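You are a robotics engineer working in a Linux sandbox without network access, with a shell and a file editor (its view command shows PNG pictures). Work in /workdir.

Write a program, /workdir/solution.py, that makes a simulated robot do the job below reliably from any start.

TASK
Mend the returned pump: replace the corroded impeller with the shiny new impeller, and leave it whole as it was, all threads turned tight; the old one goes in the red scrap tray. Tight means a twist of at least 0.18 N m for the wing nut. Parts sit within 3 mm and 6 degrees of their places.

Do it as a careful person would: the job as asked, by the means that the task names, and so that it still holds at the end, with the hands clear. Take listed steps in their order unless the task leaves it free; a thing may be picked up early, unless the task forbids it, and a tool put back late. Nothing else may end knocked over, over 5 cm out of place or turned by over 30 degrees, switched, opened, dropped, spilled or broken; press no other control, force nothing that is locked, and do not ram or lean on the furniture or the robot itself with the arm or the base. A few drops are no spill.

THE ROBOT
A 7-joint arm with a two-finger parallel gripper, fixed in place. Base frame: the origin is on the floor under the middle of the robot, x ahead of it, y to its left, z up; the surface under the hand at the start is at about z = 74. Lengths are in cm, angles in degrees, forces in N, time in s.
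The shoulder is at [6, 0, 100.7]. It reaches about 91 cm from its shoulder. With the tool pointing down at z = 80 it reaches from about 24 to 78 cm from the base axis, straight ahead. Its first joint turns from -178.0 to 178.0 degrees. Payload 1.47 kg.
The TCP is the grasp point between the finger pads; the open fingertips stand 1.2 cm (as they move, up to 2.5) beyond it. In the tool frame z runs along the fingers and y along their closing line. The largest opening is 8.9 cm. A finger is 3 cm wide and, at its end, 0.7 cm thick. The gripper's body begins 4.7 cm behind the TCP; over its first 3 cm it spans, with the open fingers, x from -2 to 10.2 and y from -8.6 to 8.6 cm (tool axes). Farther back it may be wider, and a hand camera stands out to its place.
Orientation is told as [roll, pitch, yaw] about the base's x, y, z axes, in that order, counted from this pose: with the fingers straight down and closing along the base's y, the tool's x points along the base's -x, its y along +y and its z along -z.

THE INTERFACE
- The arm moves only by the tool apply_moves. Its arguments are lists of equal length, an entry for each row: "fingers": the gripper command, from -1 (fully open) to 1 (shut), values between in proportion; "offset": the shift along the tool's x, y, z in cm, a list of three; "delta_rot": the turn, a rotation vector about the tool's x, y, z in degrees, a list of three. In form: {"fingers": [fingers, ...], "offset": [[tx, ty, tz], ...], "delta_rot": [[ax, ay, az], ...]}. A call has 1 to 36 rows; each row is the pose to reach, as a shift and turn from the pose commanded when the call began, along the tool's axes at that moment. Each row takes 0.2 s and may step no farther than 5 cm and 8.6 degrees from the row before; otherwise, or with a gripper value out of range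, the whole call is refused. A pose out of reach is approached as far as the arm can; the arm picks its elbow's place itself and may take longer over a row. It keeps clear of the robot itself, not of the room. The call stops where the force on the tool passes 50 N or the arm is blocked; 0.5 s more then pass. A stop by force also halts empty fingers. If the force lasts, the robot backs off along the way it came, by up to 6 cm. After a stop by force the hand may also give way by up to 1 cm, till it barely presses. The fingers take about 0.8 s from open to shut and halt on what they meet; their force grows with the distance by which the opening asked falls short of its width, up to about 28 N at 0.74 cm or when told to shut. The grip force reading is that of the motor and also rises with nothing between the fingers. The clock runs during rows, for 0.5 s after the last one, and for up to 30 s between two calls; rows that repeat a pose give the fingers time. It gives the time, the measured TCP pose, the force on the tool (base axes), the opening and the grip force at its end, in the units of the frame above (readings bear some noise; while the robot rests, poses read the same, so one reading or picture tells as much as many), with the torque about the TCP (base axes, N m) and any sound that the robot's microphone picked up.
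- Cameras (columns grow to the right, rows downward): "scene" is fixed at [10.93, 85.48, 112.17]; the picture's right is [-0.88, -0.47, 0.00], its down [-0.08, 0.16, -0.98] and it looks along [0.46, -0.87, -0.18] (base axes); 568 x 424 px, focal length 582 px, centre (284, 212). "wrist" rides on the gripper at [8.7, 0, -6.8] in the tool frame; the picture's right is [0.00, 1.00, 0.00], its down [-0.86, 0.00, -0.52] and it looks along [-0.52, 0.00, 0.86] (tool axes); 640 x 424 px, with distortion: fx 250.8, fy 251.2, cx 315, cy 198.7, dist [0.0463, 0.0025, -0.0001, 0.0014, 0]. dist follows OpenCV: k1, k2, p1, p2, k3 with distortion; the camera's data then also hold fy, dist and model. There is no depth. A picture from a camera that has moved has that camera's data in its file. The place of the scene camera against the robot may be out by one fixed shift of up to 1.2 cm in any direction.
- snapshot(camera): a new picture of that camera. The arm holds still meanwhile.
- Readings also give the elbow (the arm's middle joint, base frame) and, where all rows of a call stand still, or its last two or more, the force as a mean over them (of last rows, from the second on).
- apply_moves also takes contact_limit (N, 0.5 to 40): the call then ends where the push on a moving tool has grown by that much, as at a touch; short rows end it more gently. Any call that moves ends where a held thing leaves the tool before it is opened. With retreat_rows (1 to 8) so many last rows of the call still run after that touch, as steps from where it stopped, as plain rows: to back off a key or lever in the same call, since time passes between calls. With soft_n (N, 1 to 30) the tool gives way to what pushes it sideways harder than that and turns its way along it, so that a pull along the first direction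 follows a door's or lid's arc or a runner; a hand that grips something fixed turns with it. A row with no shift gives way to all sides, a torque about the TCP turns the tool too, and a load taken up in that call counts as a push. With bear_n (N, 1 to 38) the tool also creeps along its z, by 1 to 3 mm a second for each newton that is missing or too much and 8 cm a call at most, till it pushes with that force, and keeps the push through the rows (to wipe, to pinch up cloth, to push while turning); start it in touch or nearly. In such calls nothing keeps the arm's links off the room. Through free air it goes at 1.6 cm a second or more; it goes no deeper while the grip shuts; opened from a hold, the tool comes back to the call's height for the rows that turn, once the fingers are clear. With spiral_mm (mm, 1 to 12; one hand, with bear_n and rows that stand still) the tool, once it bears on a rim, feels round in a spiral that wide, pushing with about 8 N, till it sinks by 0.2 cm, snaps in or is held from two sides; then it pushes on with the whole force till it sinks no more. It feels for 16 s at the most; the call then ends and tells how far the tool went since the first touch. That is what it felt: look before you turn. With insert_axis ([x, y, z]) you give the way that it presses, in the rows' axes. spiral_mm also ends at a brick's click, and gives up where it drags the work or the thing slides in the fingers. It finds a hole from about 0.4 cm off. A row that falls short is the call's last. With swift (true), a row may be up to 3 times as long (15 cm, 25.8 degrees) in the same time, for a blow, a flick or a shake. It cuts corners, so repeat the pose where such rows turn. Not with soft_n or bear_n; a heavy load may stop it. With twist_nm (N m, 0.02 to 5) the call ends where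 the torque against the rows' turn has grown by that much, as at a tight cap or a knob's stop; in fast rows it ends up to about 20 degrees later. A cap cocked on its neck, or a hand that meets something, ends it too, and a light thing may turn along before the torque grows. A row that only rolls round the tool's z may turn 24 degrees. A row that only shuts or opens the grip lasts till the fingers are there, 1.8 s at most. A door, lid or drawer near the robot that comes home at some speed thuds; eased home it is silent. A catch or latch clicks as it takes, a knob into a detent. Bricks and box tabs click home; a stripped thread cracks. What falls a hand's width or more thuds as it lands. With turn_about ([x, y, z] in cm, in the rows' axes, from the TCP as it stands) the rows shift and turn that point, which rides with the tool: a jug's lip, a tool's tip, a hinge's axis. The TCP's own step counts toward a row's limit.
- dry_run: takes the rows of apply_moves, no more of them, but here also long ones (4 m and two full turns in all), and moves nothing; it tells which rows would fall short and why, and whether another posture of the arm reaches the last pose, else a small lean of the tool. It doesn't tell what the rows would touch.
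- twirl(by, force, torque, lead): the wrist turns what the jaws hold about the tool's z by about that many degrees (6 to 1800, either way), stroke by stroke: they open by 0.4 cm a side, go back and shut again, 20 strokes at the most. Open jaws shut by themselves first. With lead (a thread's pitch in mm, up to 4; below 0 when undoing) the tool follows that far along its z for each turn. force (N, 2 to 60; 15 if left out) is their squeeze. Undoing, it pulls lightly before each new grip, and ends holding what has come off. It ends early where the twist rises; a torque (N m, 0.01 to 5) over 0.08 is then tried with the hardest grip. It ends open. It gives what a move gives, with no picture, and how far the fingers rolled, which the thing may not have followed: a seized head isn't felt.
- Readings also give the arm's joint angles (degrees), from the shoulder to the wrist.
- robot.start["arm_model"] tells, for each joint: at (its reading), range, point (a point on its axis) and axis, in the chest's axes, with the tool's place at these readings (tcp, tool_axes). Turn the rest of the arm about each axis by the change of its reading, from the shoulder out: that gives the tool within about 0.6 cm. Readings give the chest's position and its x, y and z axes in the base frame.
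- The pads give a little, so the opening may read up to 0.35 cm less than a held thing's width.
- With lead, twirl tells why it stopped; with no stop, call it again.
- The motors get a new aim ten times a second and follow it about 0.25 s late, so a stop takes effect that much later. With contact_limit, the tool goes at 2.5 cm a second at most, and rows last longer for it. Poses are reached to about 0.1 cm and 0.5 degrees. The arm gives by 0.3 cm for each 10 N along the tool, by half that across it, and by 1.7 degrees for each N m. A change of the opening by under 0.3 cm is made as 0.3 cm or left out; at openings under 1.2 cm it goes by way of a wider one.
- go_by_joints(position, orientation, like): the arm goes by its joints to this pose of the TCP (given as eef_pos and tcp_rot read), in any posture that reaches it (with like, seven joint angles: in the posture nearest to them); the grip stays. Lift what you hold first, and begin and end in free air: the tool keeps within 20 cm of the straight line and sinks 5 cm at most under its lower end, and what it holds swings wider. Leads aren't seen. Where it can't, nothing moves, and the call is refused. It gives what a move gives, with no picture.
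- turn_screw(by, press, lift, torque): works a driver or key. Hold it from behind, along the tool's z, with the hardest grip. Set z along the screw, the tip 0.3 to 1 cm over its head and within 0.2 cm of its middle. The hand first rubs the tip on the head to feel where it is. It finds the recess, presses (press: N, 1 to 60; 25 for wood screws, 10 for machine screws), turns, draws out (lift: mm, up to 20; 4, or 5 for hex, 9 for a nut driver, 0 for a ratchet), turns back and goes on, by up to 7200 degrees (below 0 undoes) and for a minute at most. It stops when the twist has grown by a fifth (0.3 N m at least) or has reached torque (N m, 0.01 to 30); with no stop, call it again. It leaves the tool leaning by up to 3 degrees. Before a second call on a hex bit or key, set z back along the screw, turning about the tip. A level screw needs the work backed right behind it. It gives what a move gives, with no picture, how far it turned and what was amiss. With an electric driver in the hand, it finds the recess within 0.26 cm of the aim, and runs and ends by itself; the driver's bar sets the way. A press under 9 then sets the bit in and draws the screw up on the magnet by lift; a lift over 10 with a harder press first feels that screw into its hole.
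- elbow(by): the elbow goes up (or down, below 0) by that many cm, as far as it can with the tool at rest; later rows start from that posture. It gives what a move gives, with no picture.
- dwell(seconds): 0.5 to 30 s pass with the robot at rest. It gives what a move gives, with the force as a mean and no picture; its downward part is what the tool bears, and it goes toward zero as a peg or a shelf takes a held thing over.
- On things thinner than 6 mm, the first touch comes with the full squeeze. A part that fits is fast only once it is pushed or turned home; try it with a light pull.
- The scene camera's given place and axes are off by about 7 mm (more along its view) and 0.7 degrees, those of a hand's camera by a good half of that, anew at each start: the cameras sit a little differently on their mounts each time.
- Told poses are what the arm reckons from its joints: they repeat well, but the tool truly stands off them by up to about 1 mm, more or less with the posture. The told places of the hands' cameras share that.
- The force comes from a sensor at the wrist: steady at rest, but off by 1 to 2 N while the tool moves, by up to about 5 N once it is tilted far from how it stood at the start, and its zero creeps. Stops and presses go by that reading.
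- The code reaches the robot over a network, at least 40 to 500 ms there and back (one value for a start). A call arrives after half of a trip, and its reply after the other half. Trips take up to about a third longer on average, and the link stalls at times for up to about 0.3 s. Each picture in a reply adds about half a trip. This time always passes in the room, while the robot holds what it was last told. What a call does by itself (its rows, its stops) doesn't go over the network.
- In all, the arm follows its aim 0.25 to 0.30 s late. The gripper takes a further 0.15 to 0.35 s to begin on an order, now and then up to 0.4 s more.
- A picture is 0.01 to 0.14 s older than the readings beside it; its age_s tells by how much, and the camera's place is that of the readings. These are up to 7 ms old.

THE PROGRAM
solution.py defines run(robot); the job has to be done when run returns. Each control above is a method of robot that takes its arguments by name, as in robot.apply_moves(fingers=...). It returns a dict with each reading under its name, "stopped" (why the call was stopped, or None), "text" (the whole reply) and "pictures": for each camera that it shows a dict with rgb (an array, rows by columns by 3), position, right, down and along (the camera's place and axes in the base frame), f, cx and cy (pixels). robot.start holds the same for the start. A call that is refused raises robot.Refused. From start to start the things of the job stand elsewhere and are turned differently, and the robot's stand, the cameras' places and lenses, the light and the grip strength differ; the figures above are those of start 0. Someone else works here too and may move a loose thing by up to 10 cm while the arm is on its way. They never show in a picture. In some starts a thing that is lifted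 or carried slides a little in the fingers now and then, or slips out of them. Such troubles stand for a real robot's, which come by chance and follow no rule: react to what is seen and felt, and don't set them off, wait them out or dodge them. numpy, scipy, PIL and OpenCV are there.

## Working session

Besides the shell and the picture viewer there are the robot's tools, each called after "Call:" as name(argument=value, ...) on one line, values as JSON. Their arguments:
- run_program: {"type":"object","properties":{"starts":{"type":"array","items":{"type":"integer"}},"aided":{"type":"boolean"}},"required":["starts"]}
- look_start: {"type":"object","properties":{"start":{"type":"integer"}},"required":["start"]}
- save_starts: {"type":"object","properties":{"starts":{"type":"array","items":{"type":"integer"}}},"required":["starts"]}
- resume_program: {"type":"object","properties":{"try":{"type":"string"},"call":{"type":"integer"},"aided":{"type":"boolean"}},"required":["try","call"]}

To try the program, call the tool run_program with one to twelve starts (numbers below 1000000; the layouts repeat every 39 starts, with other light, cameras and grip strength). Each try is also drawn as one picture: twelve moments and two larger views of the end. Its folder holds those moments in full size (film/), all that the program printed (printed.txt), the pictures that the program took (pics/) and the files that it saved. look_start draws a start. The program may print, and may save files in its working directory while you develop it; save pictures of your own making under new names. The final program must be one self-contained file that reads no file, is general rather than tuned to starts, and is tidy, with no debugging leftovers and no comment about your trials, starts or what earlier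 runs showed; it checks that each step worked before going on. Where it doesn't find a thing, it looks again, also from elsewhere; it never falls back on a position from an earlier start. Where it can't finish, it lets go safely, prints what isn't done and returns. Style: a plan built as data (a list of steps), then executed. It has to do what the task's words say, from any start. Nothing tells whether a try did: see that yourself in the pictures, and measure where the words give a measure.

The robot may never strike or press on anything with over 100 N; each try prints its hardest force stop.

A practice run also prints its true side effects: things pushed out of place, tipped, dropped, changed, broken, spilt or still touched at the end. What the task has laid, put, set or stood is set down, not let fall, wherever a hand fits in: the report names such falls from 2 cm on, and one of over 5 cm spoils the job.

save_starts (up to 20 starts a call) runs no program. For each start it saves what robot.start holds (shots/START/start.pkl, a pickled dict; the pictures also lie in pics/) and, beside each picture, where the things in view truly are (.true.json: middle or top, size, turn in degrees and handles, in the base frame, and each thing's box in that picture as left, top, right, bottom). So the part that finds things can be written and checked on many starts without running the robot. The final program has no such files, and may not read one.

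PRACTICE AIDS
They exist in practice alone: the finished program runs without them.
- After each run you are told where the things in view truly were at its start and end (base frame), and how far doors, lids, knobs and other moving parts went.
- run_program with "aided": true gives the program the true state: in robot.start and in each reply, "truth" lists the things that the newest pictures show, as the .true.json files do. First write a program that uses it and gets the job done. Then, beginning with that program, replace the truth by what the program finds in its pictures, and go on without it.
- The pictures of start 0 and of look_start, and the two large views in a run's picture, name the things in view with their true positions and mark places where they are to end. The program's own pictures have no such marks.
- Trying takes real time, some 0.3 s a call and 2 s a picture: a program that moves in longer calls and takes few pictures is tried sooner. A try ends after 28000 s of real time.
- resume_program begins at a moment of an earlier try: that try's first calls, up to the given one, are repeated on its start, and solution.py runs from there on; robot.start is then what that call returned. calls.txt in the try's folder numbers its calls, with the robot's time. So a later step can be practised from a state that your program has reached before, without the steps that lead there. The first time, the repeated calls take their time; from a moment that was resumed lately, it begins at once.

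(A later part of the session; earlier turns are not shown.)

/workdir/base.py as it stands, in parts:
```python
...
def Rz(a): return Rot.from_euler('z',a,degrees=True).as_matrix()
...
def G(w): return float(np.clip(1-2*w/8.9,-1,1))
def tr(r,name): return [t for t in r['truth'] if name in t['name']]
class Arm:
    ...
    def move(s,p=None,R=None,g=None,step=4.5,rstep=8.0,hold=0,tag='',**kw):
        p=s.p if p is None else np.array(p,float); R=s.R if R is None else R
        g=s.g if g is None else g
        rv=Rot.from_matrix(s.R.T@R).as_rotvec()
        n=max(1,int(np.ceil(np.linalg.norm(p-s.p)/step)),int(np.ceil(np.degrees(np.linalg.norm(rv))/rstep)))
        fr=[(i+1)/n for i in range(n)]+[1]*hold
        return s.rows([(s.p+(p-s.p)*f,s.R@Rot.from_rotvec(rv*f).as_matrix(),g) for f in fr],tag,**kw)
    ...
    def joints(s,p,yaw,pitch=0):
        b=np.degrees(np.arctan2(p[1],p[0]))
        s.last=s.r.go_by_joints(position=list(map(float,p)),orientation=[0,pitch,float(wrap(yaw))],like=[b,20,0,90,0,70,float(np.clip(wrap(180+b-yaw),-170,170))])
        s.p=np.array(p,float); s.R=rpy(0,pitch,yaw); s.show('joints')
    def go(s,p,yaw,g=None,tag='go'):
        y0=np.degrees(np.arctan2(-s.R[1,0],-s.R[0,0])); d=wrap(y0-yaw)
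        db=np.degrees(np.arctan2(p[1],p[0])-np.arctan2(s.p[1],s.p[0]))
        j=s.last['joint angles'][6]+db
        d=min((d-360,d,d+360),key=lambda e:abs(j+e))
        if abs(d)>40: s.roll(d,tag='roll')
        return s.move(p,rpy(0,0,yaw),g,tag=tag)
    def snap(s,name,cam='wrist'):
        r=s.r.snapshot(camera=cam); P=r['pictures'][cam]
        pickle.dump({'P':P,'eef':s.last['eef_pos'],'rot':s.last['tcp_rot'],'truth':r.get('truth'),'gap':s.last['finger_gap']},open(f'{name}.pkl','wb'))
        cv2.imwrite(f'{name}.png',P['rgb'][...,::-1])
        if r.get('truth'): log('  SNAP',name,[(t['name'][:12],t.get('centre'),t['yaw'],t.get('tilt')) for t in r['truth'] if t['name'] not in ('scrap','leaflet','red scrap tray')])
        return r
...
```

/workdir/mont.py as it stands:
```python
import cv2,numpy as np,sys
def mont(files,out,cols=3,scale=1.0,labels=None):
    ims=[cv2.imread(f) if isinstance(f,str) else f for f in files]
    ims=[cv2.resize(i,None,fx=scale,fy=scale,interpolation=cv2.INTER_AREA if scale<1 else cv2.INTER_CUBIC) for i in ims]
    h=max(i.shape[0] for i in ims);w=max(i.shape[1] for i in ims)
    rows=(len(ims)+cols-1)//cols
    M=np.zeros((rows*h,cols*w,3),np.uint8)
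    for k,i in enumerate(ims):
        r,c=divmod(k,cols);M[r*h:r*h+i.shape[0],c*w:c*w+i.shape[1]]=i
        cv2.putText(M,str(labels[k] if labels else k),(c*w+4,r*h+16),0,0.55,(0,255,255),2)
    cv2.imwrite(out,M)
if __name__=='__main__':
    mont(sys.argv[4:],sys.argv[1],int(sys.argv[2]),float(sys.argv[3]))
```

```bash
cd /workdir; R=$(ls -d runs/* | tail -1); cat $R/log.txt | grep -v "mean force" | grep -vE "^ t|^above" | sed "s/('impeller cov[^)]*)//; s/('wing[^)]*),\? \?//g; s/the force on the tool changed.*//" | cut -c1-330
```

```text
joints t 320.0 [61.99, 4.94, 90.0] [0.1, 0.1, 89.8] F [-0.1, -0.1, 0.5] T [0.01, -0.01, 0.01] gap 4.96 0.0 J [14, 21, -10, 100, 4, 58, 92] 
grip t 321.4 [61.99, 4.93, 90.0] [0.1, 0.1, 89.8] F [0.1, -0.1, 0.5] T [0.01, 0.02, 0.01] gap 3.55 0.1 J [14, 21, -10, 100, 4, 58, 92] 
  SNAP old0 [('shiny new im', [42.4, -11.7, 75.1], -130.0, 0), , ('corroded imp', [62.0, 5.0, 81.8], -90.0, 0)]
grip t 324.5 [62.0, 4.95, 84.34] [0.2, 0.1, 89.8] F [-0.1, 0.1, 0.6] T [-0.01, 0.08, 0.01] gap 2.21 27.7 J [13, 25, -10, 104, 5, 50, 91] 
  SNAP old1 [('shiny new im', [42.4, -11.7, 75.1], -130.0, 0), , ('corroded imp', [62.0, 5.0, 81.8], -90.0, 0)]
lift t 325.9 [62.0, 4.95, 84.34] [0.1, 0.1, 89.8] F [1.5, 0.3, -4.8] T [-0.01, -0.04, 0.01] gap 2.21 27.7 J [13, 25, -10, 104, 5, 50, 91] 
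lift t 327.1 [61.97, 4.95, 84.59] [0.2, 0.1, 89.8] F [-0.1, 0.0, -5.9] T [0.02, 0.03, 0.0] gap 2.21 28.0 J [14, 25, -10, 104, 5, 51, 91] 
lift t 328.3 [61.97, 4.95, 84.77] [0.3, 0.2, 89.7] F [-0.6, -2.0, -8.7] T [0.01, 0.07, 0.01] gap 2.21 28.0 J [14, 25, -10, 103, 5, 51, 91] 
lift t 329.6 [61.97, 4.99, 85.0] [0.2, 0.1, 89.8] F [0.6, -0.2, -9.3] T [0.01, 0.03, 0.01] gap 2.21 27.8 J [14, 25, -10, 103, 5, 51, 91] 
lift t 330.8 [61.98, 4.99, 85.29] [0.2, 0.1, 89.8] F [-0.1, -0.3, -9.0] T [0.01, 0.03, 0.0] gap 2.21 27.5 J [14, 25, -10, 103, 5, 52, 91] 
lift t 332.0 [62.01, 4.98, 85.97] [0.1, 0.1, 89.8] F [-3.1, -0.8, -1.7] T [0.02, 0.06, 0.02] gap 2.21 27.6 J [14, 24, -10, 103, 5, 53, 91] 
lift t 333.3 [62.05, 4.99, 86.08] [0.1, 0.1, 89.8] F [0.4, 0.3, -1.0] T [-0.04, 0.06, 0.01] gap 2.21 27.6 J [14, 24, -10, 103, 5, 53, 91] 
lift t 334.5 [62.01, 4.95, 86.29] [0.1, 0.1, 89.8] F [0.2, -0.1, -1.0] T [0.01, 0.04, 0.01] gap 2.21 27.7 J [14, 24, -10, 103, 5, 53, 91] 
lift t 335.7 [61.99, 4.97, 86.55] [0.1, 0.1, 89.8] F [-0.1, 0.0, -0.8] T [-0.01, -0.01, 0.01] gap 2.21 27.6 J [14, 24, -10, 102, 5, 53, 91] 
lift t 337.0 [62.0, 4.97, 86.77] [0.1, 0.1, 89.8] F [0.5, -0.1, -1.2] T [0.01, 0.07, 0.0] gap 2.21 28.0 J [14, 23, -10, 102, 5, 54, 92] 
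  SNAP old2 [('shiny new im', [42.4, -11.7, 75.1], -130.0, 0), , ('corroded imp', [62.0, 5.0, 84.3], -90.0, 0)]
  SNAP old3 [('shiny new im', [42.4, -11.7, 75.1], -130.0, 0), , ('corroded imp', [62.1, 5.1, 87.3], -90.0, 0)]
go t 341.5 [62.95, -19.03, 90.08] [0.1, 0.1, 89.7] F [-0.2, -0.3, -0.2] T [0.04, -0.04, 0.01] gap 2.21 27.8 J [-5, 29, -16, 89, 8, 62, 66] 
  SNAP old4 [('shiny new im', [42.4, -11.7, 75.1], -130.0, 0), , ('corroded imp', [62.9, -19.0, 76.5], -90.0, 0)]
down t 345.1 [63.03, -19.03, 78.04] [0.1, 0.1, 89.8] F [-0.3, -0.5, 0.7] T [0.12, 0.01, 0.02] gap 2.21 27.4 J [-6, 39, -14, 94, 12, 47, 64] STOP stopped in row 7: 
grip t 346.4 [63.03, -19.03, 78.04] [0.1, 0.1, 89.8] F [0.2, -0.4, 0.5] T [0.06, 0.02, 0.01] gap 3.6 0.0 J [-6, 39, -14, 94, 12, 47, 64] 
  SNAP old5 [('shiny new im', [42.4, -11.7, 75.1], -130.0, 0), , ('corroded imp', [63.0, -19.0, 75.5], -90.0, 0)]
  SNAP old6 [('shiny new im', [42.4, -11.7, 75.1], -130.0, 0), , ('corroded imp', [63.0, -19.0, 75.5], -90.0, 0)]
go t 349.9 [61.91, 8.96, 86.92] [0.1, 0.2, 89.8] F [0.2, -0.3, 0.3] T [0.05, 0.03, 0.0] gap 3.6 0.1 J [18, 24, -10, 101, 5, 54, 96] 
  SNAP shaft0 [('shiny new im', [42.4, -11.7, 75.1], -130.0, 0), , ]
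  SNAP shaft1 [('shiny new im', [42.4, -11.7, 75.1], -130.0, 0), , ]
  SNAP shaft2 [('shiny new im', [42.4, -11.7, 75.1], -130.0, 0), , ]
  SNAP shaft3 [('shiny new im', [42.4, -11.7, 75.1], -130.0, 0), , ]
go t 357.9 [42.45, -11.72, 90.01] [0.2, 0.0, 109.9] F [-0.1, -0.1, 0.4] T [0.03, -0.02, 0.01] gap 3.6 0.0 J [3, -12, -20, 140, -5, 51, 56] 
  SNAP new0 [('shiny new im', [42.4, -11.7, 75.1], -130.0, 0), , ]
  SNAP new1 [('shiny new im', [42.4, -11.7, 75.1], -130.0, 0), , ]
  SNAP new2 [('shiny new im', [42.4, -11.7, 75.1], -130.0, 0), , ]
grip t 366.3 [42.35, -11.68, 77.53] [0.2, 0.0, 109.9] F [-0.2, 0.0, 1.3] T [0.06, -0.02, 0.01] gap 2.21 27.9 J [3, 6, -20, 147, 4, 27, 48] 
  SNAP new3 [('shiny new im', [42.3, -11.7, 75.1], -131.0, 0), , ]
  SNAP new4 [('shiny new im', [42.3, -11.7, 87.5], -131.0, 0), , ('corroded imp', [63.0, -19.0, 75.5], -90.0, 0)]
joints t 370.4 [62.0, 4.83, 90.05] [-0.2, 0.3, 90.1] F [0.2, 0.1, -0.8] T [-0.01, 0.02, 0.01] gap 2.21 27.9 J [13, 21, -9, 101, 3, 58, 92] 
  SNAP new5 [('shiny new im', [62.0, 4.8, 87.6], -150.0, 0), , ]
touch (0, 0, 0) t 376.8 [62.04, 5.01, 84.21] [0.1, 0.0, 90.1] F [-1.6, -0.5, 3.9] T [0.07, 0.18, 0.03] gap 2.21 28.0 J [13, 25, -9, 104, 5, 50, 91] 
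  SNAP ins [('shiny new im', [62.0, 5.0, 81.8], -150.0, 0), , ]
touch (0.1, 0, 0) t 382.5 [62.13, 5.02, 85.44] [0.1, 0.0, 90.1] F [-0.5, -0.5, 1.6] T [0.08, 0.0, 0.01] gap 0.0 21.5 J [13, 25, -9, 103, 4, 52, 91] STOP stopped in row 13: 
  SNAP ins [('shiny new im', [62.0, 5.0, 81.9], -150.0, 0), , ]
touch (0.2, 0, 0) t 387.8 [62.21, 4.99, 85.45] [0.1, 0.0, 90.1] F [0.0, -0.4, 1.2] T [0.05, 0.04, 0.0] gap 0.0 21.3 J [13, 25, -9, 103, 4, 52, 91] STOP stopped in row 13: 
  SNAP ins [('shiny new im', [62.0, 5.0, 81.9], -150.0, 0), , ]
touch (0.3, 0, 0) t 393.1 [62.29, 5.0, 85.45] [0.1, 0.0, 90.1] F [0.0, -0.5, 1.5] T [0.08, 0.04, 0.01] gap 0.0 21.8 J [13, 25, -9, 102, 4, 52, 91] STOP stopped in row 12: 
  SNAP ins [('shiny new im', [62.0, 5.0, 81.9], -150.0, 0), , ]
touch (0, 0.1, 0) t 398.4 [61.99, 5.08, 85.44] [0.1, 0.0, 90.1] F [0.0, -0.6, 1.3] T [0.09, 0.01, 0.01] gap 0.0 21.5 J [13, 24, -9, 103, 4, 52, 91] STOP stopped in row 12: 
  SNAP ins [('shiny new im', [62.0, 5.0, 81.9], -150.0, 0), , ]
touch (0, 0.2, 0) t 403.8 [62.01, 5.18, 85.45] [0.1, 0.0, 90.1] F [-0.2, -0.5, 1.4] T [0.07, 0.06, 0.01] gap 0.0 21.4 J [13, 24, -9, 103, 4, 52, 92] STOP stopped in row 12: 
  SNAP ins [('shiny new im', [62.0, 5.0, 81.9], -150.0, 0), , ]
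touch (0, 0, 3) t 409.1 [61.96, 4.99, 85.43] [0.1, 0.0, 93.1] F [0.0, -0.6, 1.4] T [0.09, 0.06, 0.01] gap 0.0 20.9 J [13, 24, -8, 103, 4, 52, 88] STOP stopped in row 12: 
  SNAP ins [('shiny new im', [62.0, 5.0, 81.9], -150.0, 0), , ]
touch (0, 0, 6) t 414.4 [61.98, 5.02, 85.44] [0.1, 0.0, 96.0] F [-0.1, -0.8, 1.4] T [0.13, 0.06, 0.01] gap 0.0 21.9 J [12, 24, -8, 103, 4, 52, 86] STOP stopped in row 13: 
  SNAP ins [('shiny new im', [62.0, 5.0, 81.9], -150.0, 0), , ]
touch (0, 0, 10) t 419.7 [61.98, 5.02, 85.46] [0.1, 0.0, 99.8] F [-0.1, -0.5, 1.5] T [0.09, 0.07, 0.01] gap 0.0 21.6 J [12, 24, -8, 103, 4, 52, 82] STOP stopped in row 12: 
  SNAP ins [('shiny new im', [62.0, 5.0, 81.9], -150.0, 0), , ]
touch (0, 0, 15) t 425.0 [62.01, 4.99, 85.43] [0.1, 0.0, 104.8] F [0.0, -0.3, 1.3] T [0.04, 0.08, 0.01] gap 0.0 21.5 J [11, 24, -7, 103, 3, 52, 77] STOP stopped in row 12: 
  SNAP ins [('shiny new im', [62.0, 5.0, 81.9], -150.0, 0), , ]
touch (0, 0, 30) t 430.5 [62.01, 5.0, 85.44] [0.0, 0.0, 119.9] F [-0.3, -0.3, 1.4] T [0.04, 0.02, 0.01] gap 0.0 21.5 J [9, 24, -5, 103, 2, 51, 63] STOP stopped in row 12: 
  SNAP ins [('shiny new im', [62.0, 5.0, 81.9], -150.0, 0), , ]
touch t 436.0 [62.27, 4.98, 85.45] [0.0, 0.0, 90.1] F [-0.1, -0.3, 1.1] T [0.04, 0.05, 0.0] gap 0.0 22.4 J [13, 25, -9, 103, 5, 52, 91] STOP stopped in row 10: 
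spiral t 453.2 [62.61, 5.22, 85.34] [-0.3, -0.2, 89.8] F [-1.4, 2.3, 8.7] T [0.08, 0.07, -0.02] gap 0.0 21.7 J [13, 25, -9, 102, 5, 51, 91] 
  SNAP ins2 [('shiny new im', [62.0, 5.0, 81.8], -149.0, 0), , ]
grip t 455.5 [62.64, 5.2, 85.33] [-0.2, -0.2, 89.8] F [0.1, -0.4, 0.7] T [0.06, 0.03, 0.01] gap 3.6 0.1 J [13, 25, -9, 102, 5, 52, 91] 
  SNAP done [('shiny new im', [62.0, 5.0, 81.8], -150.0, 0), , ]
```

```bash
cd /workdir; R=runs/010_start4; grep -A5 "touch (0, 0, 0)" $R/log.txt | cut -c1-250; grep -A3 ^spiral $R/log.txt | cut -c1-300; python3 -c "
import cv2,numpy as np
from mont import mont
R='$R/'
def c(f,x,y,w,h,s,flip=False):
    i=cv2.resize(cv2.imread(R+f+'.png')[y:y+h,x:x+w],None,fx=s,fy=s,interpolation=cv2.INTER_CUBIC)
    return i[::-1,::-1].copy() if flip else i
mont([c('old1',210,150,200,160,3),c('shaft0',210,80,200,160,3),c('shaft1',210,0,200,160,3),c('new1',210,50,200,160,3),c('new2',210,150,200,160,3),c('new5',210,150,200,160,3),c('old6',110,20,400,320,1.5),c('shaft3',210,130,200,160,3),c('done',210,80,200,160,3)],'v/a.png',3)
"
```

```text
touch (0, 0, 0) t 376.8 [62.04, 5.01, 84.21] [0.1, 0.0, 90.1] F [-1.6, -0.5, 3.9] T [0.07, 0.18, 0.03] gap 2.21 28.0 J [13, 25, -9, 104, 5, 50, 91] 
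  SNAP ins [('shiny new im', [62.0, 5.0, 81.8], -150.0, 0), ('impeller cov', [43.2, 19.0, 75.3], -90.0, 0), ('wing nut', [44.0, -7.1, 74.9], 90.0, 0), ('wing nut', [44.0, -1.0, 74.9], 90.0, 0), ('wing nut', [44.0, 4.9, 74.9], 90.0, 0)]
 t 378.1 [62.06, 5.04, 86.67] [0.0, 0.0, 90.1] F [0.0, -0.3, 0.4] T [0.04, 0.0, 0.0] gap 0.0 21.3 J [13, 23, -9, 102, 4, 53, 92] STOP stopped in row 1: the held thing left the tool; the commanded pose is now the measured one
above t 379.3 [62.15, 4.99, 86.58] [0.0, 0.0, 90.1] F [0.2, -0.3, 0.5] T [0.04, 0.04, 0.01] gap 0.0 21.2 J [13, 24, -9, 102, 4, 53, 91] 
     ['mean force: [0.19, -0.29, 0.56]']
touch (0.1, 0, 0) t 382.5 [62.13, 5.02, 85.44] [0.1, 0.0, 90.1] F [-0.5, -0.5, 1.6] T [0.08, 0.0, 0.01] gap 0.0 21.5 J [13, 25, -9, 103, 4, 52, 91] STOP stopped in row 13: the force on the tool changed by as much as was asked; the commanded pose now 
spiral t 453.2 [62.61, 5.22, 85.34] [-0.3, -0.2, 89.8] F [-1.4, 2.3, 8.7] T [0.08, 0.07, -0.02] gap 0.0 21.7 J [13, 25, -9, 102, 5, 51, 91] 
     ['mean force: [-1.68, 0.88, 8.3]', 'the tool went since the first touch: [0.32, 0.23, -0.11]']
  SNAP ins2 [('shiny new im', [62.0, 5.0, 81.8], -149.0, 0), ('impeller cov', [43.2, 19.0, 75.3], -90.0, 0), ('wing nut', [44.0, -7.1, 74.9], 90.0, 0), ('wing nut', [44.0, -1.0, 74.9], 90.0, 0), ('wing nut', [44.0, 4.9, 74.9], 90.0, 0)]
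grip t 455.5 [62.64, 5.2, 85.33] [-0.2, -0.2, 89.8] F [0.1, -0.4, 0.7] T [0.06, 0.03, 0.01] gap 3.6 0.1 J [13, 25, -9, 102, 5, 52, 91] 
```

View /workdir/v/a.png

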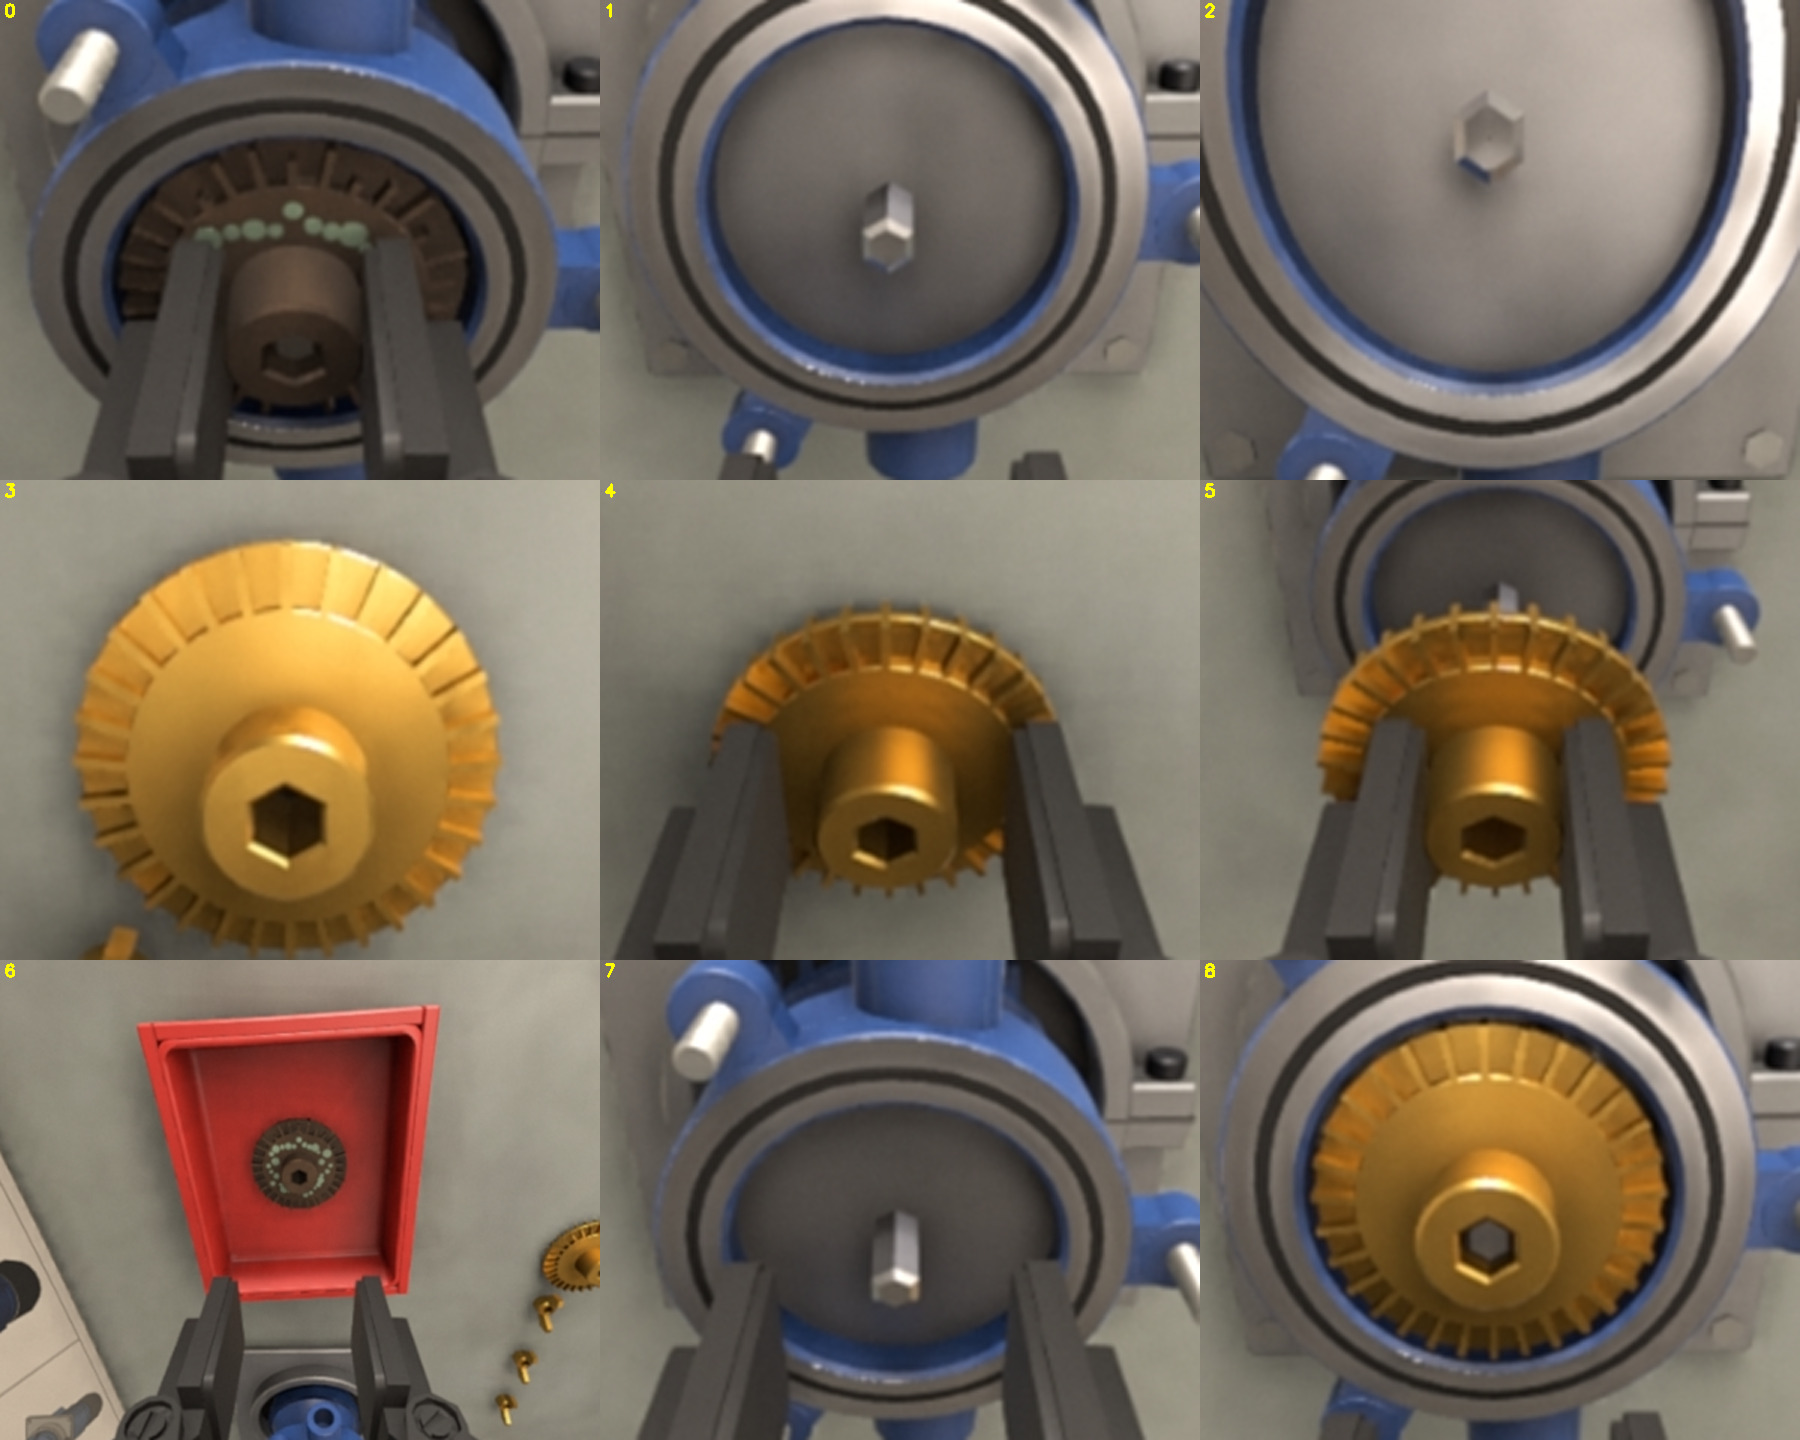

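```bash
cd /workdir; cat > body.py <<'E'
def run(robot):
    a=Arm(robot)
    nuts=[np.array(t['centre']) for t in tr(robot.start,'nut')]
    c=np.mean(nuts,0); py=tr(robot.start,'cover')[0]['yaw']+90
    imp=np.array(tr(robot.start,'shiny')[0]['centre'])
    b=np.degrees(np.arctan2(c[1],c[0])); Q=Rz(b)
    a.move(g=G(0.0))
    def at(u,v,z): 
        p=c+Q@[u,v,0]; p[2]=z; return p
    a.joints(at(-6,3,104),b+90); a.move(hold=1); a.snap('S1')
    a.go(at(-6,-3,104),b-90); a.move(hold=1); a.snap('S2')
    a.go(at(0,-3,90),b-90); a.move(hold=1); a.snap('C1')
    a.go(at(-3,0,90),b-180); a.move(hold=1); a.snap('C2')
    a.go(at(0,3,90),b+90); a.move(hold=1); a.snap('C3')
    a.go(at(0,0,95),b+90); a.move(hold=1); a.snap('C4')
    a.move(at(0,0,87.5),g=G(3.8),hold=2); a.snap('C5')
    a.move(at(0,0,90))
    bi=np.degrees(np.arctan2(imp[1],imp[0])); r=np.hypot(*imp[:2])
    t=imp+Rz(bi)@[min(0,75-r),0,0]
    if np.hypot(*(imp-c)[:2])>17 and r<72:
        a.go([t[0],t[1],90],bi+90); a.move([t[0],t[1],82]+Rz(bi)@[0,4,0],hold=2); a.snap('I1')
        a.move([t[0],t[1],78.5],hold=2); a.snap('I2')
    else:
        a.go([t[0],t[1],90],bi+90); a.move([t[0],t[1],88]+Rz(bi)@[0,4,0],hold=2); a.snap('I1')
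E
cat base.py body.py > solution.py; python3 - <<'E'
import pickle,numpy as np
from scipy.spatial.transform import Rotation as Rot
R0=np.diag([-1.,1,-1])
for s in range(0,39,4):
    d=pickle.load(open(f'/workdir/shots/{s}/start.pkl','rb')); P=d['pictures']['wrist']
    R=Rot.from_euler('xyz',d['tcp_rot'],degrees=True).as_matrix()@R0
    print(s,np.round(R.T@(P['position']-d['eef_pos']),2),np.round(R.T@P['along'],3),np.round(R.T@P['right'],3),P['f'],P['fy'],P['cx'],P['cy'],P['dist'],d['pictures']['scene']['f'])
E
```

```text
0 [ 8.65 -0.11 -6.82] [-0.518  0.001  0.856] [ 0.     1.    -0.001] 250.8 251.2 315.0 198.7 [ 0.0463  0.0025 -0.0001  0.0014  0.    ] 582.5
4 [ 8.53  0.05 -6.79] [-0.518 -0.001  0.855] [-0.001  1.     0.001] 250.8 251.2 315.0 198.7 [ 0.0463  0.0025 -0.0001  0.0014  0.    ] 542.1
8 [ 8.61  0.11 -6.82] [-0.517 -0.001  0.856] [-0.     1.     0.002] 250.8 251.2 315.0 198.7 [ 0.0463  0.0025 -0.0001  0.0014  0.    ] 573.6
12 [ 8.77  0.13 -6.79] [-0.517 -0.     0.856] [0.001 1.    0.001] 250.8 251.2 315.0 198.7 [ 0.0463  0.0025 -0.0001  0.0014  0.    ] 571.8
16 [ 8.8  -0.02 -6.79] [-0.518  0.001  0.855] [ 0.     1.    -0.001] 250.8 251.2 315.0 198.7 [ 0.0463  0.0025 -0.0001  0.0014  0.    ] 582.5
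20 [ 8.78  0.02 -6.81] [-0.517  0.001  0.856] [0.001 1.    0.   ] 250.8 251.2 315.0 198.7 [ 0.0463  0.0025 -0.0001  0.0014  0.    ] 549.1
24 [ 8.82 -0.01 -6.78] [-0.517  0.001  0.856] [ 0.     1.    -0.001] 250.8 251.2 315.0 198.7 [ 0.0463  0.0025 -0.0001  0.0014  0.    ] 582.5
28 [ 8.63 -0.1  -6.79] [-0.516  0.002  0.856] [ 0.003  1.    -0.001] 250.8 251.2 315.0 198.7 [ 0.0463  0.0025 -0.0001  0.0014  0.    ] 528.2
32 [ 8.79  0.08 -6.78] [-0.518 -0.001  0.855] [0.002 1.    0.002] 250.8 251.2 315.0 198.7 [ 0.0463  0.0025 -0.0001  0.0014  0.    ] 582.5
36 [ 8.69 -0.08 -6.77] [-0.519  0.     0.855] [0.001 1.    0.   ] 250.8 251.2 315.0 198.7 [ 0.0463  0.0025 -0.0001  0.0014  0.    ] 535.9
```

Call:
run_program(starts=[0,1,2,3,4,5,6,7,8,9,10,11], aided=true)

```text
start 0: the program ran to its end; ended at 32 s after 28 calls; force stops 0; side effects: none; picture: runs/011_start0/film.png
truly, at the start (base frame, cm): shiny new impeller middle [70.1, 5.8, 75.1], turned 61.0 degrees; impeller cover middle [66.1, -5.0, 82.8], turned -90.0 degrees; wing nut middle [69.6, -9.6, 83.1], turned -90.0 degrees; wing nut middle [69.6, -0.4, 83.1], turned -90.0 degrees; wing nut middle [61.7, -5.0, 83.1], turned -90.0 degrees; scrap top [68.0, -29.0, 74.4], turned -87.0 degrees
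truly, at the end (base frame, cm): shiny new impeller middle [70.1, 5.8, 75.1], turned 61.0 degrees; impeller cover middle [66.1, -5.0, 82.8], turned -90.0 degrees; wing nut middle [69.6, -9.6, 83.1], turned -90.0 degrees; wing nut middle [69.6, -0.4, 83.1], turned -90.0 degrees; wing nut middle [61.7, -5.0, 83.1], turned -90.0 degrees; leaflet middle [95.6, -17.0, 87.3], turned -90.0 degrees; red scrap tray middle [68.0, -29.0, 76.0], turned -87.0 degrees

start 1: the program ran to its end; ended at 31 s after 28 calls; force stops 0; side effects: none; picture: runs/011_start1/film.png
truly, at the start (base frame, cm): shiny new impeller middle [76.1, 24.3, 75.1], turned 118.0 degrees; impeller cover middle [61.2, 15.0, 82.8], turned -90.0 degrees; wing nut middle [64.7, 10.4, 83.1], turned -90.0 degrees; wing nut middle [64.7, 19.6, 83.1], turned -90.0 degrees; wing nut middle [56.7, 15.0, 83.1], turned -90.0 degrees; scrap top [63.0, -9.0, 74.4], turned -87.0 degrees
truly, at the end (base frame, cm): shiny new impeller middle [76.1, 24.3, 75.1], turned 118.0 degrees; impeller cover middle [61.2, 15.0, 82.8], turned -90.0 degrees; wing nut middle [64.7, 10.4, 83.1], turned -90.0 degrees; wing nut middle [64.7, 19.6, 83.1], turned -90.0 degrees; wing nut middle [56.7, 15.0, 83.1], turned -90.0 degrees; leaflet middle [86.6, -5.8, 87.3], turned -72.0 degrees; red scrap tray middle [63.0, -9.0, 76.0], turned -87.0 degrees

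start 2: the program ran to its end; ended at 38 s after 30 calls; force stops 0; side effects: none; picture: runs/011_start2/film.png
truly, at the start (base frame, cm): shiny new impeller middle [51.5, 9.3, 75.1], turned 71.0 degrees; impeller cover middle [71.2, 10.0, 82.8], turned -90.0 degrees; wing nut middle [74.7, 5.4, 83.1], turned -90.0 degrees; wing nut middle [74.7, 14.6, 83.1], turned -90.0 degrees; wing nut middle [66.7, 10.0, 83.1], turned -90.0 degrees; scrap top [73.0, -14.0, 74.4], turned -87.0 degrees
truly, at the end (base frame, cm): shiny new impeller middle [51.5, 9.3, 75.1], turned 71.0 degrees; impeller cover middle [71.2, 10.0, 82.8], turned -90.0 degrees; wing nut middle [74.7, 5.4, 83.1], turned -90.0 degrees; wing nut middle [74.7, 14.6, 83.1], turned -90.0 degrees; wing nut middle [66.7, 10.0, 83.1], turned -90.0 degrees; scrap top [73.0, -14.0, 74.4], turned -87.0 degrees; red scrap tray middle [73.0, -14.0, 76.0], turned -87.0 degrees

start 3: the program ran to its end; ended at 37 s after 30 calls; force stops 0; side effects: none; picture: runs/011_start3/film.png
truly, at the start (base frame, cm): shiny new impeller middle [64.4, 17.4, 75.1], turned -125.0 degrees; impeller cover middle [66.1, 0.0, 82.8], turned -90.0 degrees; wing nut middle [69.6, -4.6, 83.1], turned -90.0 degrees; wing nut middle [69.7, 4.6, 83.1], turned -90.0 degrees; wing nut middle [61.7, 0.0, 83.1], turned -90.0 degrees; scrap top [68.0, -24.0, 74.4], turned -87.0 degrees
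truly, at the end (base frame, cm): shiny new impeller middle [64.4, 17.4, 75.1], turned -125.0 degrees; impeller cover middle [66.1, 0.0, 82.8], turned -90.0 degrees; wing nut middle [69.6, -4.6, 83.1], turned -90.0 degrees; wing nut middle [69.7, 4.6, 83.1], turned -90.0 degrees; wing nut middle [61.7, 0.0, 83.1], turned -90.0 degrees; scrap top [68.0, -24.0, 74.4], turned -87.0 degrees; red scrap tray middle [68.0, -24.0, 76.0], turned -87.0 degrees; leaflet middle [89.7, -19.1, 87.3], turned -94.0 degrees

start 4: the program ran to its end; ended at 36 s after 30 calls; force stops 0; side effects: none; picture: runs/011_start4/film.png
truly, at the start (base frame, cm): shiny new impeller middle [42.4, -11.7, 75.1], turned -130.0 degrees; impeller cover middle [61.2, 5.0, 82.8], turned -90.0 degrees; wing nut middle [64.7, 0.4, 83.1], turned -90.0 degrees; wing nut middle [64.7, 9.6, 83.1], turned -90.0 degrees; wing nut middle [56.7, 5.0, 83.1], turned -90.0 degrees; scrap top [63.0, -19.0, 74.4], turned -87.0 degrees; red scrap tray middle [63.0, -19.0, 76.0], turned -87.0 degrees
truly, at the end (base frame, cm): shiny new impeller middle [42.4, -11.7, 75.1], turned -130.0 degrees; impeller cover middle [61.2, 5.0, 82.8], turned -90.0 degrees; wing nut middle [64.7, 0.4, 83.1], turned -90.0 degrees; wing nut middle [64.7, 9.6, 83.1], turned -90.0 degrees; scrap top [63.0, -19.0, 74.4], turned -87.0 degrees; red scrap tray middle [63.0, -19.0, 76.0], turned -87.0 degrees

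start 5: the program ran to its end; ended at 42 s after 28 calls; force stops 0; side effects: none; picture: runs/011_start5/film.png
truly, at the start (base frame, cm): shiny new impeller middle [59.0, 23.7, 75.1], turned 94.0 degrees; impeller cover middle [61.2, 10.0, 82.8], turned -90.0 degrees; wing nut middle [64.7, 5.4, 83.1], turned -90.0 degrees; wing nut middle [64.7, 14.6, 83.1], turned -90.0 degrees; wing nut middle [56.7, 10.0, 83.1], turned -90.0 degrees; scrap top [63.0, -14.0, 74.4], turned -87.0 degrees
truly, at the end (base frame, cm): shiny new impeller middle [59.0, 23.7, 75.1], turned 94.0 degrees; impeller cover middle [61.2, 10.0, 82.8], turned -90.0 degrees; wing nut middle [64.7, 5.4, 83.1], turned -90.0 degrees; wing nut middle [64.7, 14.6, 83.1], turned -90.0 degrees; wing nut middle [56.7, 10.0, 83.1], turned -90.0 degrees; scrap top [63.0, -14.0, 74.4], turned -87.0 degrees; red scrap tray middle [63.0, -14.0, 76.0], turned -87.0 degrees

start 6: the program ran to its end; ended at 38 s after 30 calls; force stops 0; side effects: none; picture: runs/011_start6/film.png
truly, at the start (base frame, cm): shiny new impeller middle [63.9, 15.9, 75.1], turned -43.0 degrees; impeller cover middle [71.1, 0.0, 82.8], turned -90.0 degrees; wing nut middle [74.6, -4.6, 83.1], turned -90.0 degrees; wing nut middle [74.7, 4.6, 83.1], turned -90.0 degrees; wing nut middle [66.7, 0.0, 83.1], turned -90.0 degrees; scrap top [73.0, -24.0, 74.4], turned -87.0 degrees
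truly, at the end (base frame, cm): shiny new impeller middle [63.9, 15.9, 75.1], turned -43.0 degrees; impeller cover middle [71.1, 0.0, 82.8], turned -90.0 degrees; wing nut middle [74.6, -4.6, 83.1], turned -90.0 degrees; wing nut middle [74.7, 4.6, 83.1], turned -90.0 degrees; wing nut middle [66.7, 0.0, 83.1], turned -90.0 degrees; scrap top [73.0, -24.0, 74.4], turned -87.0 degrees; red scrap tray middle [73.0, -24.0, 76.0], turned -87.0 degrees

start 7: the program ran to its end; ended at 33 s after 30 calls; force stops 0; side effects: none; picture: runs/011_start7/film.png
truly, at the start (base frame, cm): shiny new impeller middle [41.3, 25.9, 75.1], turned 46.0 degrees; impeller cover middle [61.1, 10.0, 82.8], turned -90.0 degrees; wing nut middle [64.7, 5.4, 83.1], turned -90.0 degrees; wing nut middle [64.7, 14.6, 83.1], turned -90.0 degrees; wing nut middle [56.7, 10.0, 83.1], turned -90.0 degrees; scrap top [63.0, -14.0, 74.4], turned -87.0 degrees; red scrap tray middle [63.0, -14.0, 76.0], turned -87.0 degrees
truly, at the end (base frame, cm): shiny new impeller middle [41.3, 25.9, 75.1], turned 46.0 degrees; impeller cover middle [61.1, 10.0, 82.8], turned -90.0 degrees; wing nut middle [64.7, 5.4, 83.1], turned -90.0 degrees; wing nut middle [64.7, 14.6, 83.1], turned -90.0 degrees; wing nut middle [56.7, 10.0, 83.1], turned -90.0 degrees; scrap top [63.0, -14.0, 74.4], turned -87.0 degrees

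start 8: the program ran to its end; ended at 32 s after 28 calls; force stops 0; side effects: none; picture: runs/011_start8/film.png
truly, at the start (base frame, cm): shiny new impeller middle [68.1, -29.2, 75.1], turned -134.0 degrees; impeller cover middle [57.4, -36.2, 82.8], turned -135.0 degrees; wing nut middle [56.6, -41.9, 83.1], turned -135.0 degrees; wing nut middle [63.1, -35.4, 83.1], turned -135.0 degrees; wing nut middle [54.2, -33.0, 83.1], turned -135.0 degrees; scrap top [41.7, -54.4, 74.4], turned -132.0 degrees
truly, at the end (base frame, cm): shiny new impeller middle [68.1, -29.2, 75.1], turned -134.0 degrees; impeller cover middle [57.4, -36.2, 82.8], turned -135.0 degrees; wing nut middle [56.6, -41.9, 83.1], turned -135.0 degrees; wing nut middle [63.1, -35.4, 83.1], turned -135.0 degrees; wing nut middle [54.2, -33.0, 83.1], turned -135.0 degrees; scrap top [41.7, -54.4, 74.4], turned -132.0 degrees; red scrap tray middle [41.7, -54.4, 76.0], turned -132.0 degrees; leaflet middle [59.1, -68.3, 87.3], turned -146.0 degrees

start 9: the program ran to its end; ended at 28 s after 28 calls; force stops 0; side effects: none; picture: runs/011_start9/film.png
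truly, at the start (base frame, cm): shiny new impeller middle [72.7, -6.5, 75.1], turned -115.0 degrees; impeller cover middle [61.1, -5.0, 82.8], turned -90.0 degrees; wing nut middle [64.6, -9.6, 83.1], turned -90.0 degrees; wing nut middle [64.6, -0.4, 83.1], turned -90.0 degrees; wing nut middle [56.7, -5.0, 83.1], turned -90.0 degrees; scrap top [63.0, -29.0, 74.4], turned -87.0 degrees
truly, at the end (base frame, cm): shiny new impeller middle [72.7, -6.5, 75.1], turned -115.0 degrees; impeller cover middle [61.1, -5.0, 82.8], turned -90.0 degrees; wing nut middle [64.6, -9.6, 83.1], turned -90.0 degrees; wing nut middle [64.6, -0.4, 83.1], turned -90.0 degrees; wing nut middle [56.7, -5.0, 83.1], turned -90.0 degrees; leaflet middle [88.8, -19.9, 87.3], turned -89.0 degrees; red scrap tray middle [63.0, -29.0, 76.0], turned -87.0 degrees

start 10: the program ran to its end; ended at 36 s after 28 calls; force stops 0; side effects: none; picture: runs/011_start10/film.png
truly, at the start (base frame, cm): shiny new impeller middle [78.8, 13.3, 75.1], turned -67.0 degrees; impeller cover middle [66.2, 5.0, 82.8], turned -90.0 degrees; wing nut middle [69.7, 0.4, 83.1], turned -90.0 degrees; wing nut middle [69.7, 9.6, 83.1], turned -90.0 degrees; wing nut middle [61.7, 5.0, 83.1], turned -90.0 degrees; scrap top [68.0, -19.0, 74.4], turned -87.0 degrees; red scrap tray middle [68.0, -19.0, 76.0], turned -87.0 degrees
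truly, at the end (base frame, cm): shiny new impeller middle [78.8, 13.3, 75.1], turned -67.0 degrees; impeller cover middle [66.2, 5.0, 82.8], turned -90.0 degrees; wing nut middle [69.7, 0.4, 83.1], turned -90.0 degrees; wing nut middle [69.7, 9.6, 83.1], turned -90.0 degrees; wing nut middle [61.7, 5.0, 83.1], turned -90.0 degrees; scrap top [68.0, -19.0, 74.4], turned -87.0 degrees; red scrap tray middle [68.0, -19.0, 76.0], turned -87.0 degrees; leaflet middle [93.2, -16.0, 87.3], turned -87.0 degrees

start 11: the program ran to its end; ended at 35 s after 30 calls; force stops 0; side effects: none; picture: runs/011_start11/film.png
truly, at the start (base frame, cm): shiny new impeller middle [66.9, 21.6, 75.1], turned -71.0 degrees; impeller cover middle [61.1, 0.0, 82.8], turned -90.0 degrees; wing nut middle [64.6, -4.6, 83.1], turned -90.0 degrees; wing nut middle [64.7, 4.6, 83.1], turned -90.0 degrees; wing nut middle [56.7, 0.0, 83.1], turned -90.0 degrees; scrap top [63.0, -24.0, 74.4], turned -87.0 degrees; red scrap tray middle [63.0, -24.0, 76.0], turned -87.0 degrees
truly, at the end (base frame, cm): shiny new impeller middle [66.9, 21.6, 75.1], turned -71.0 degrees; impeller cover middle [61.1, 0.0, 82.8], turned -90.0 degrees; wing nut middle [64.6, -4.6, 83.1], turned -90.0 degrees; wing nut middle [64.7, 4.6, 83.1], turned -90.0 degrees; wing nut middle [56.7, 0.0, 83.1], turned -90.0 degrees; leaflet middle [87.7, -8.2, 87.3], turned -104.0 degrees
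```

```bash
cd /workdir; python3 mont.py v/a.png 4 0.72 $(for s in 0 1 8 9; do for n in S1 S2 C1 I1; do echo runs/011_start$s/$n.png; done; done)
```

```text
(no output)
```

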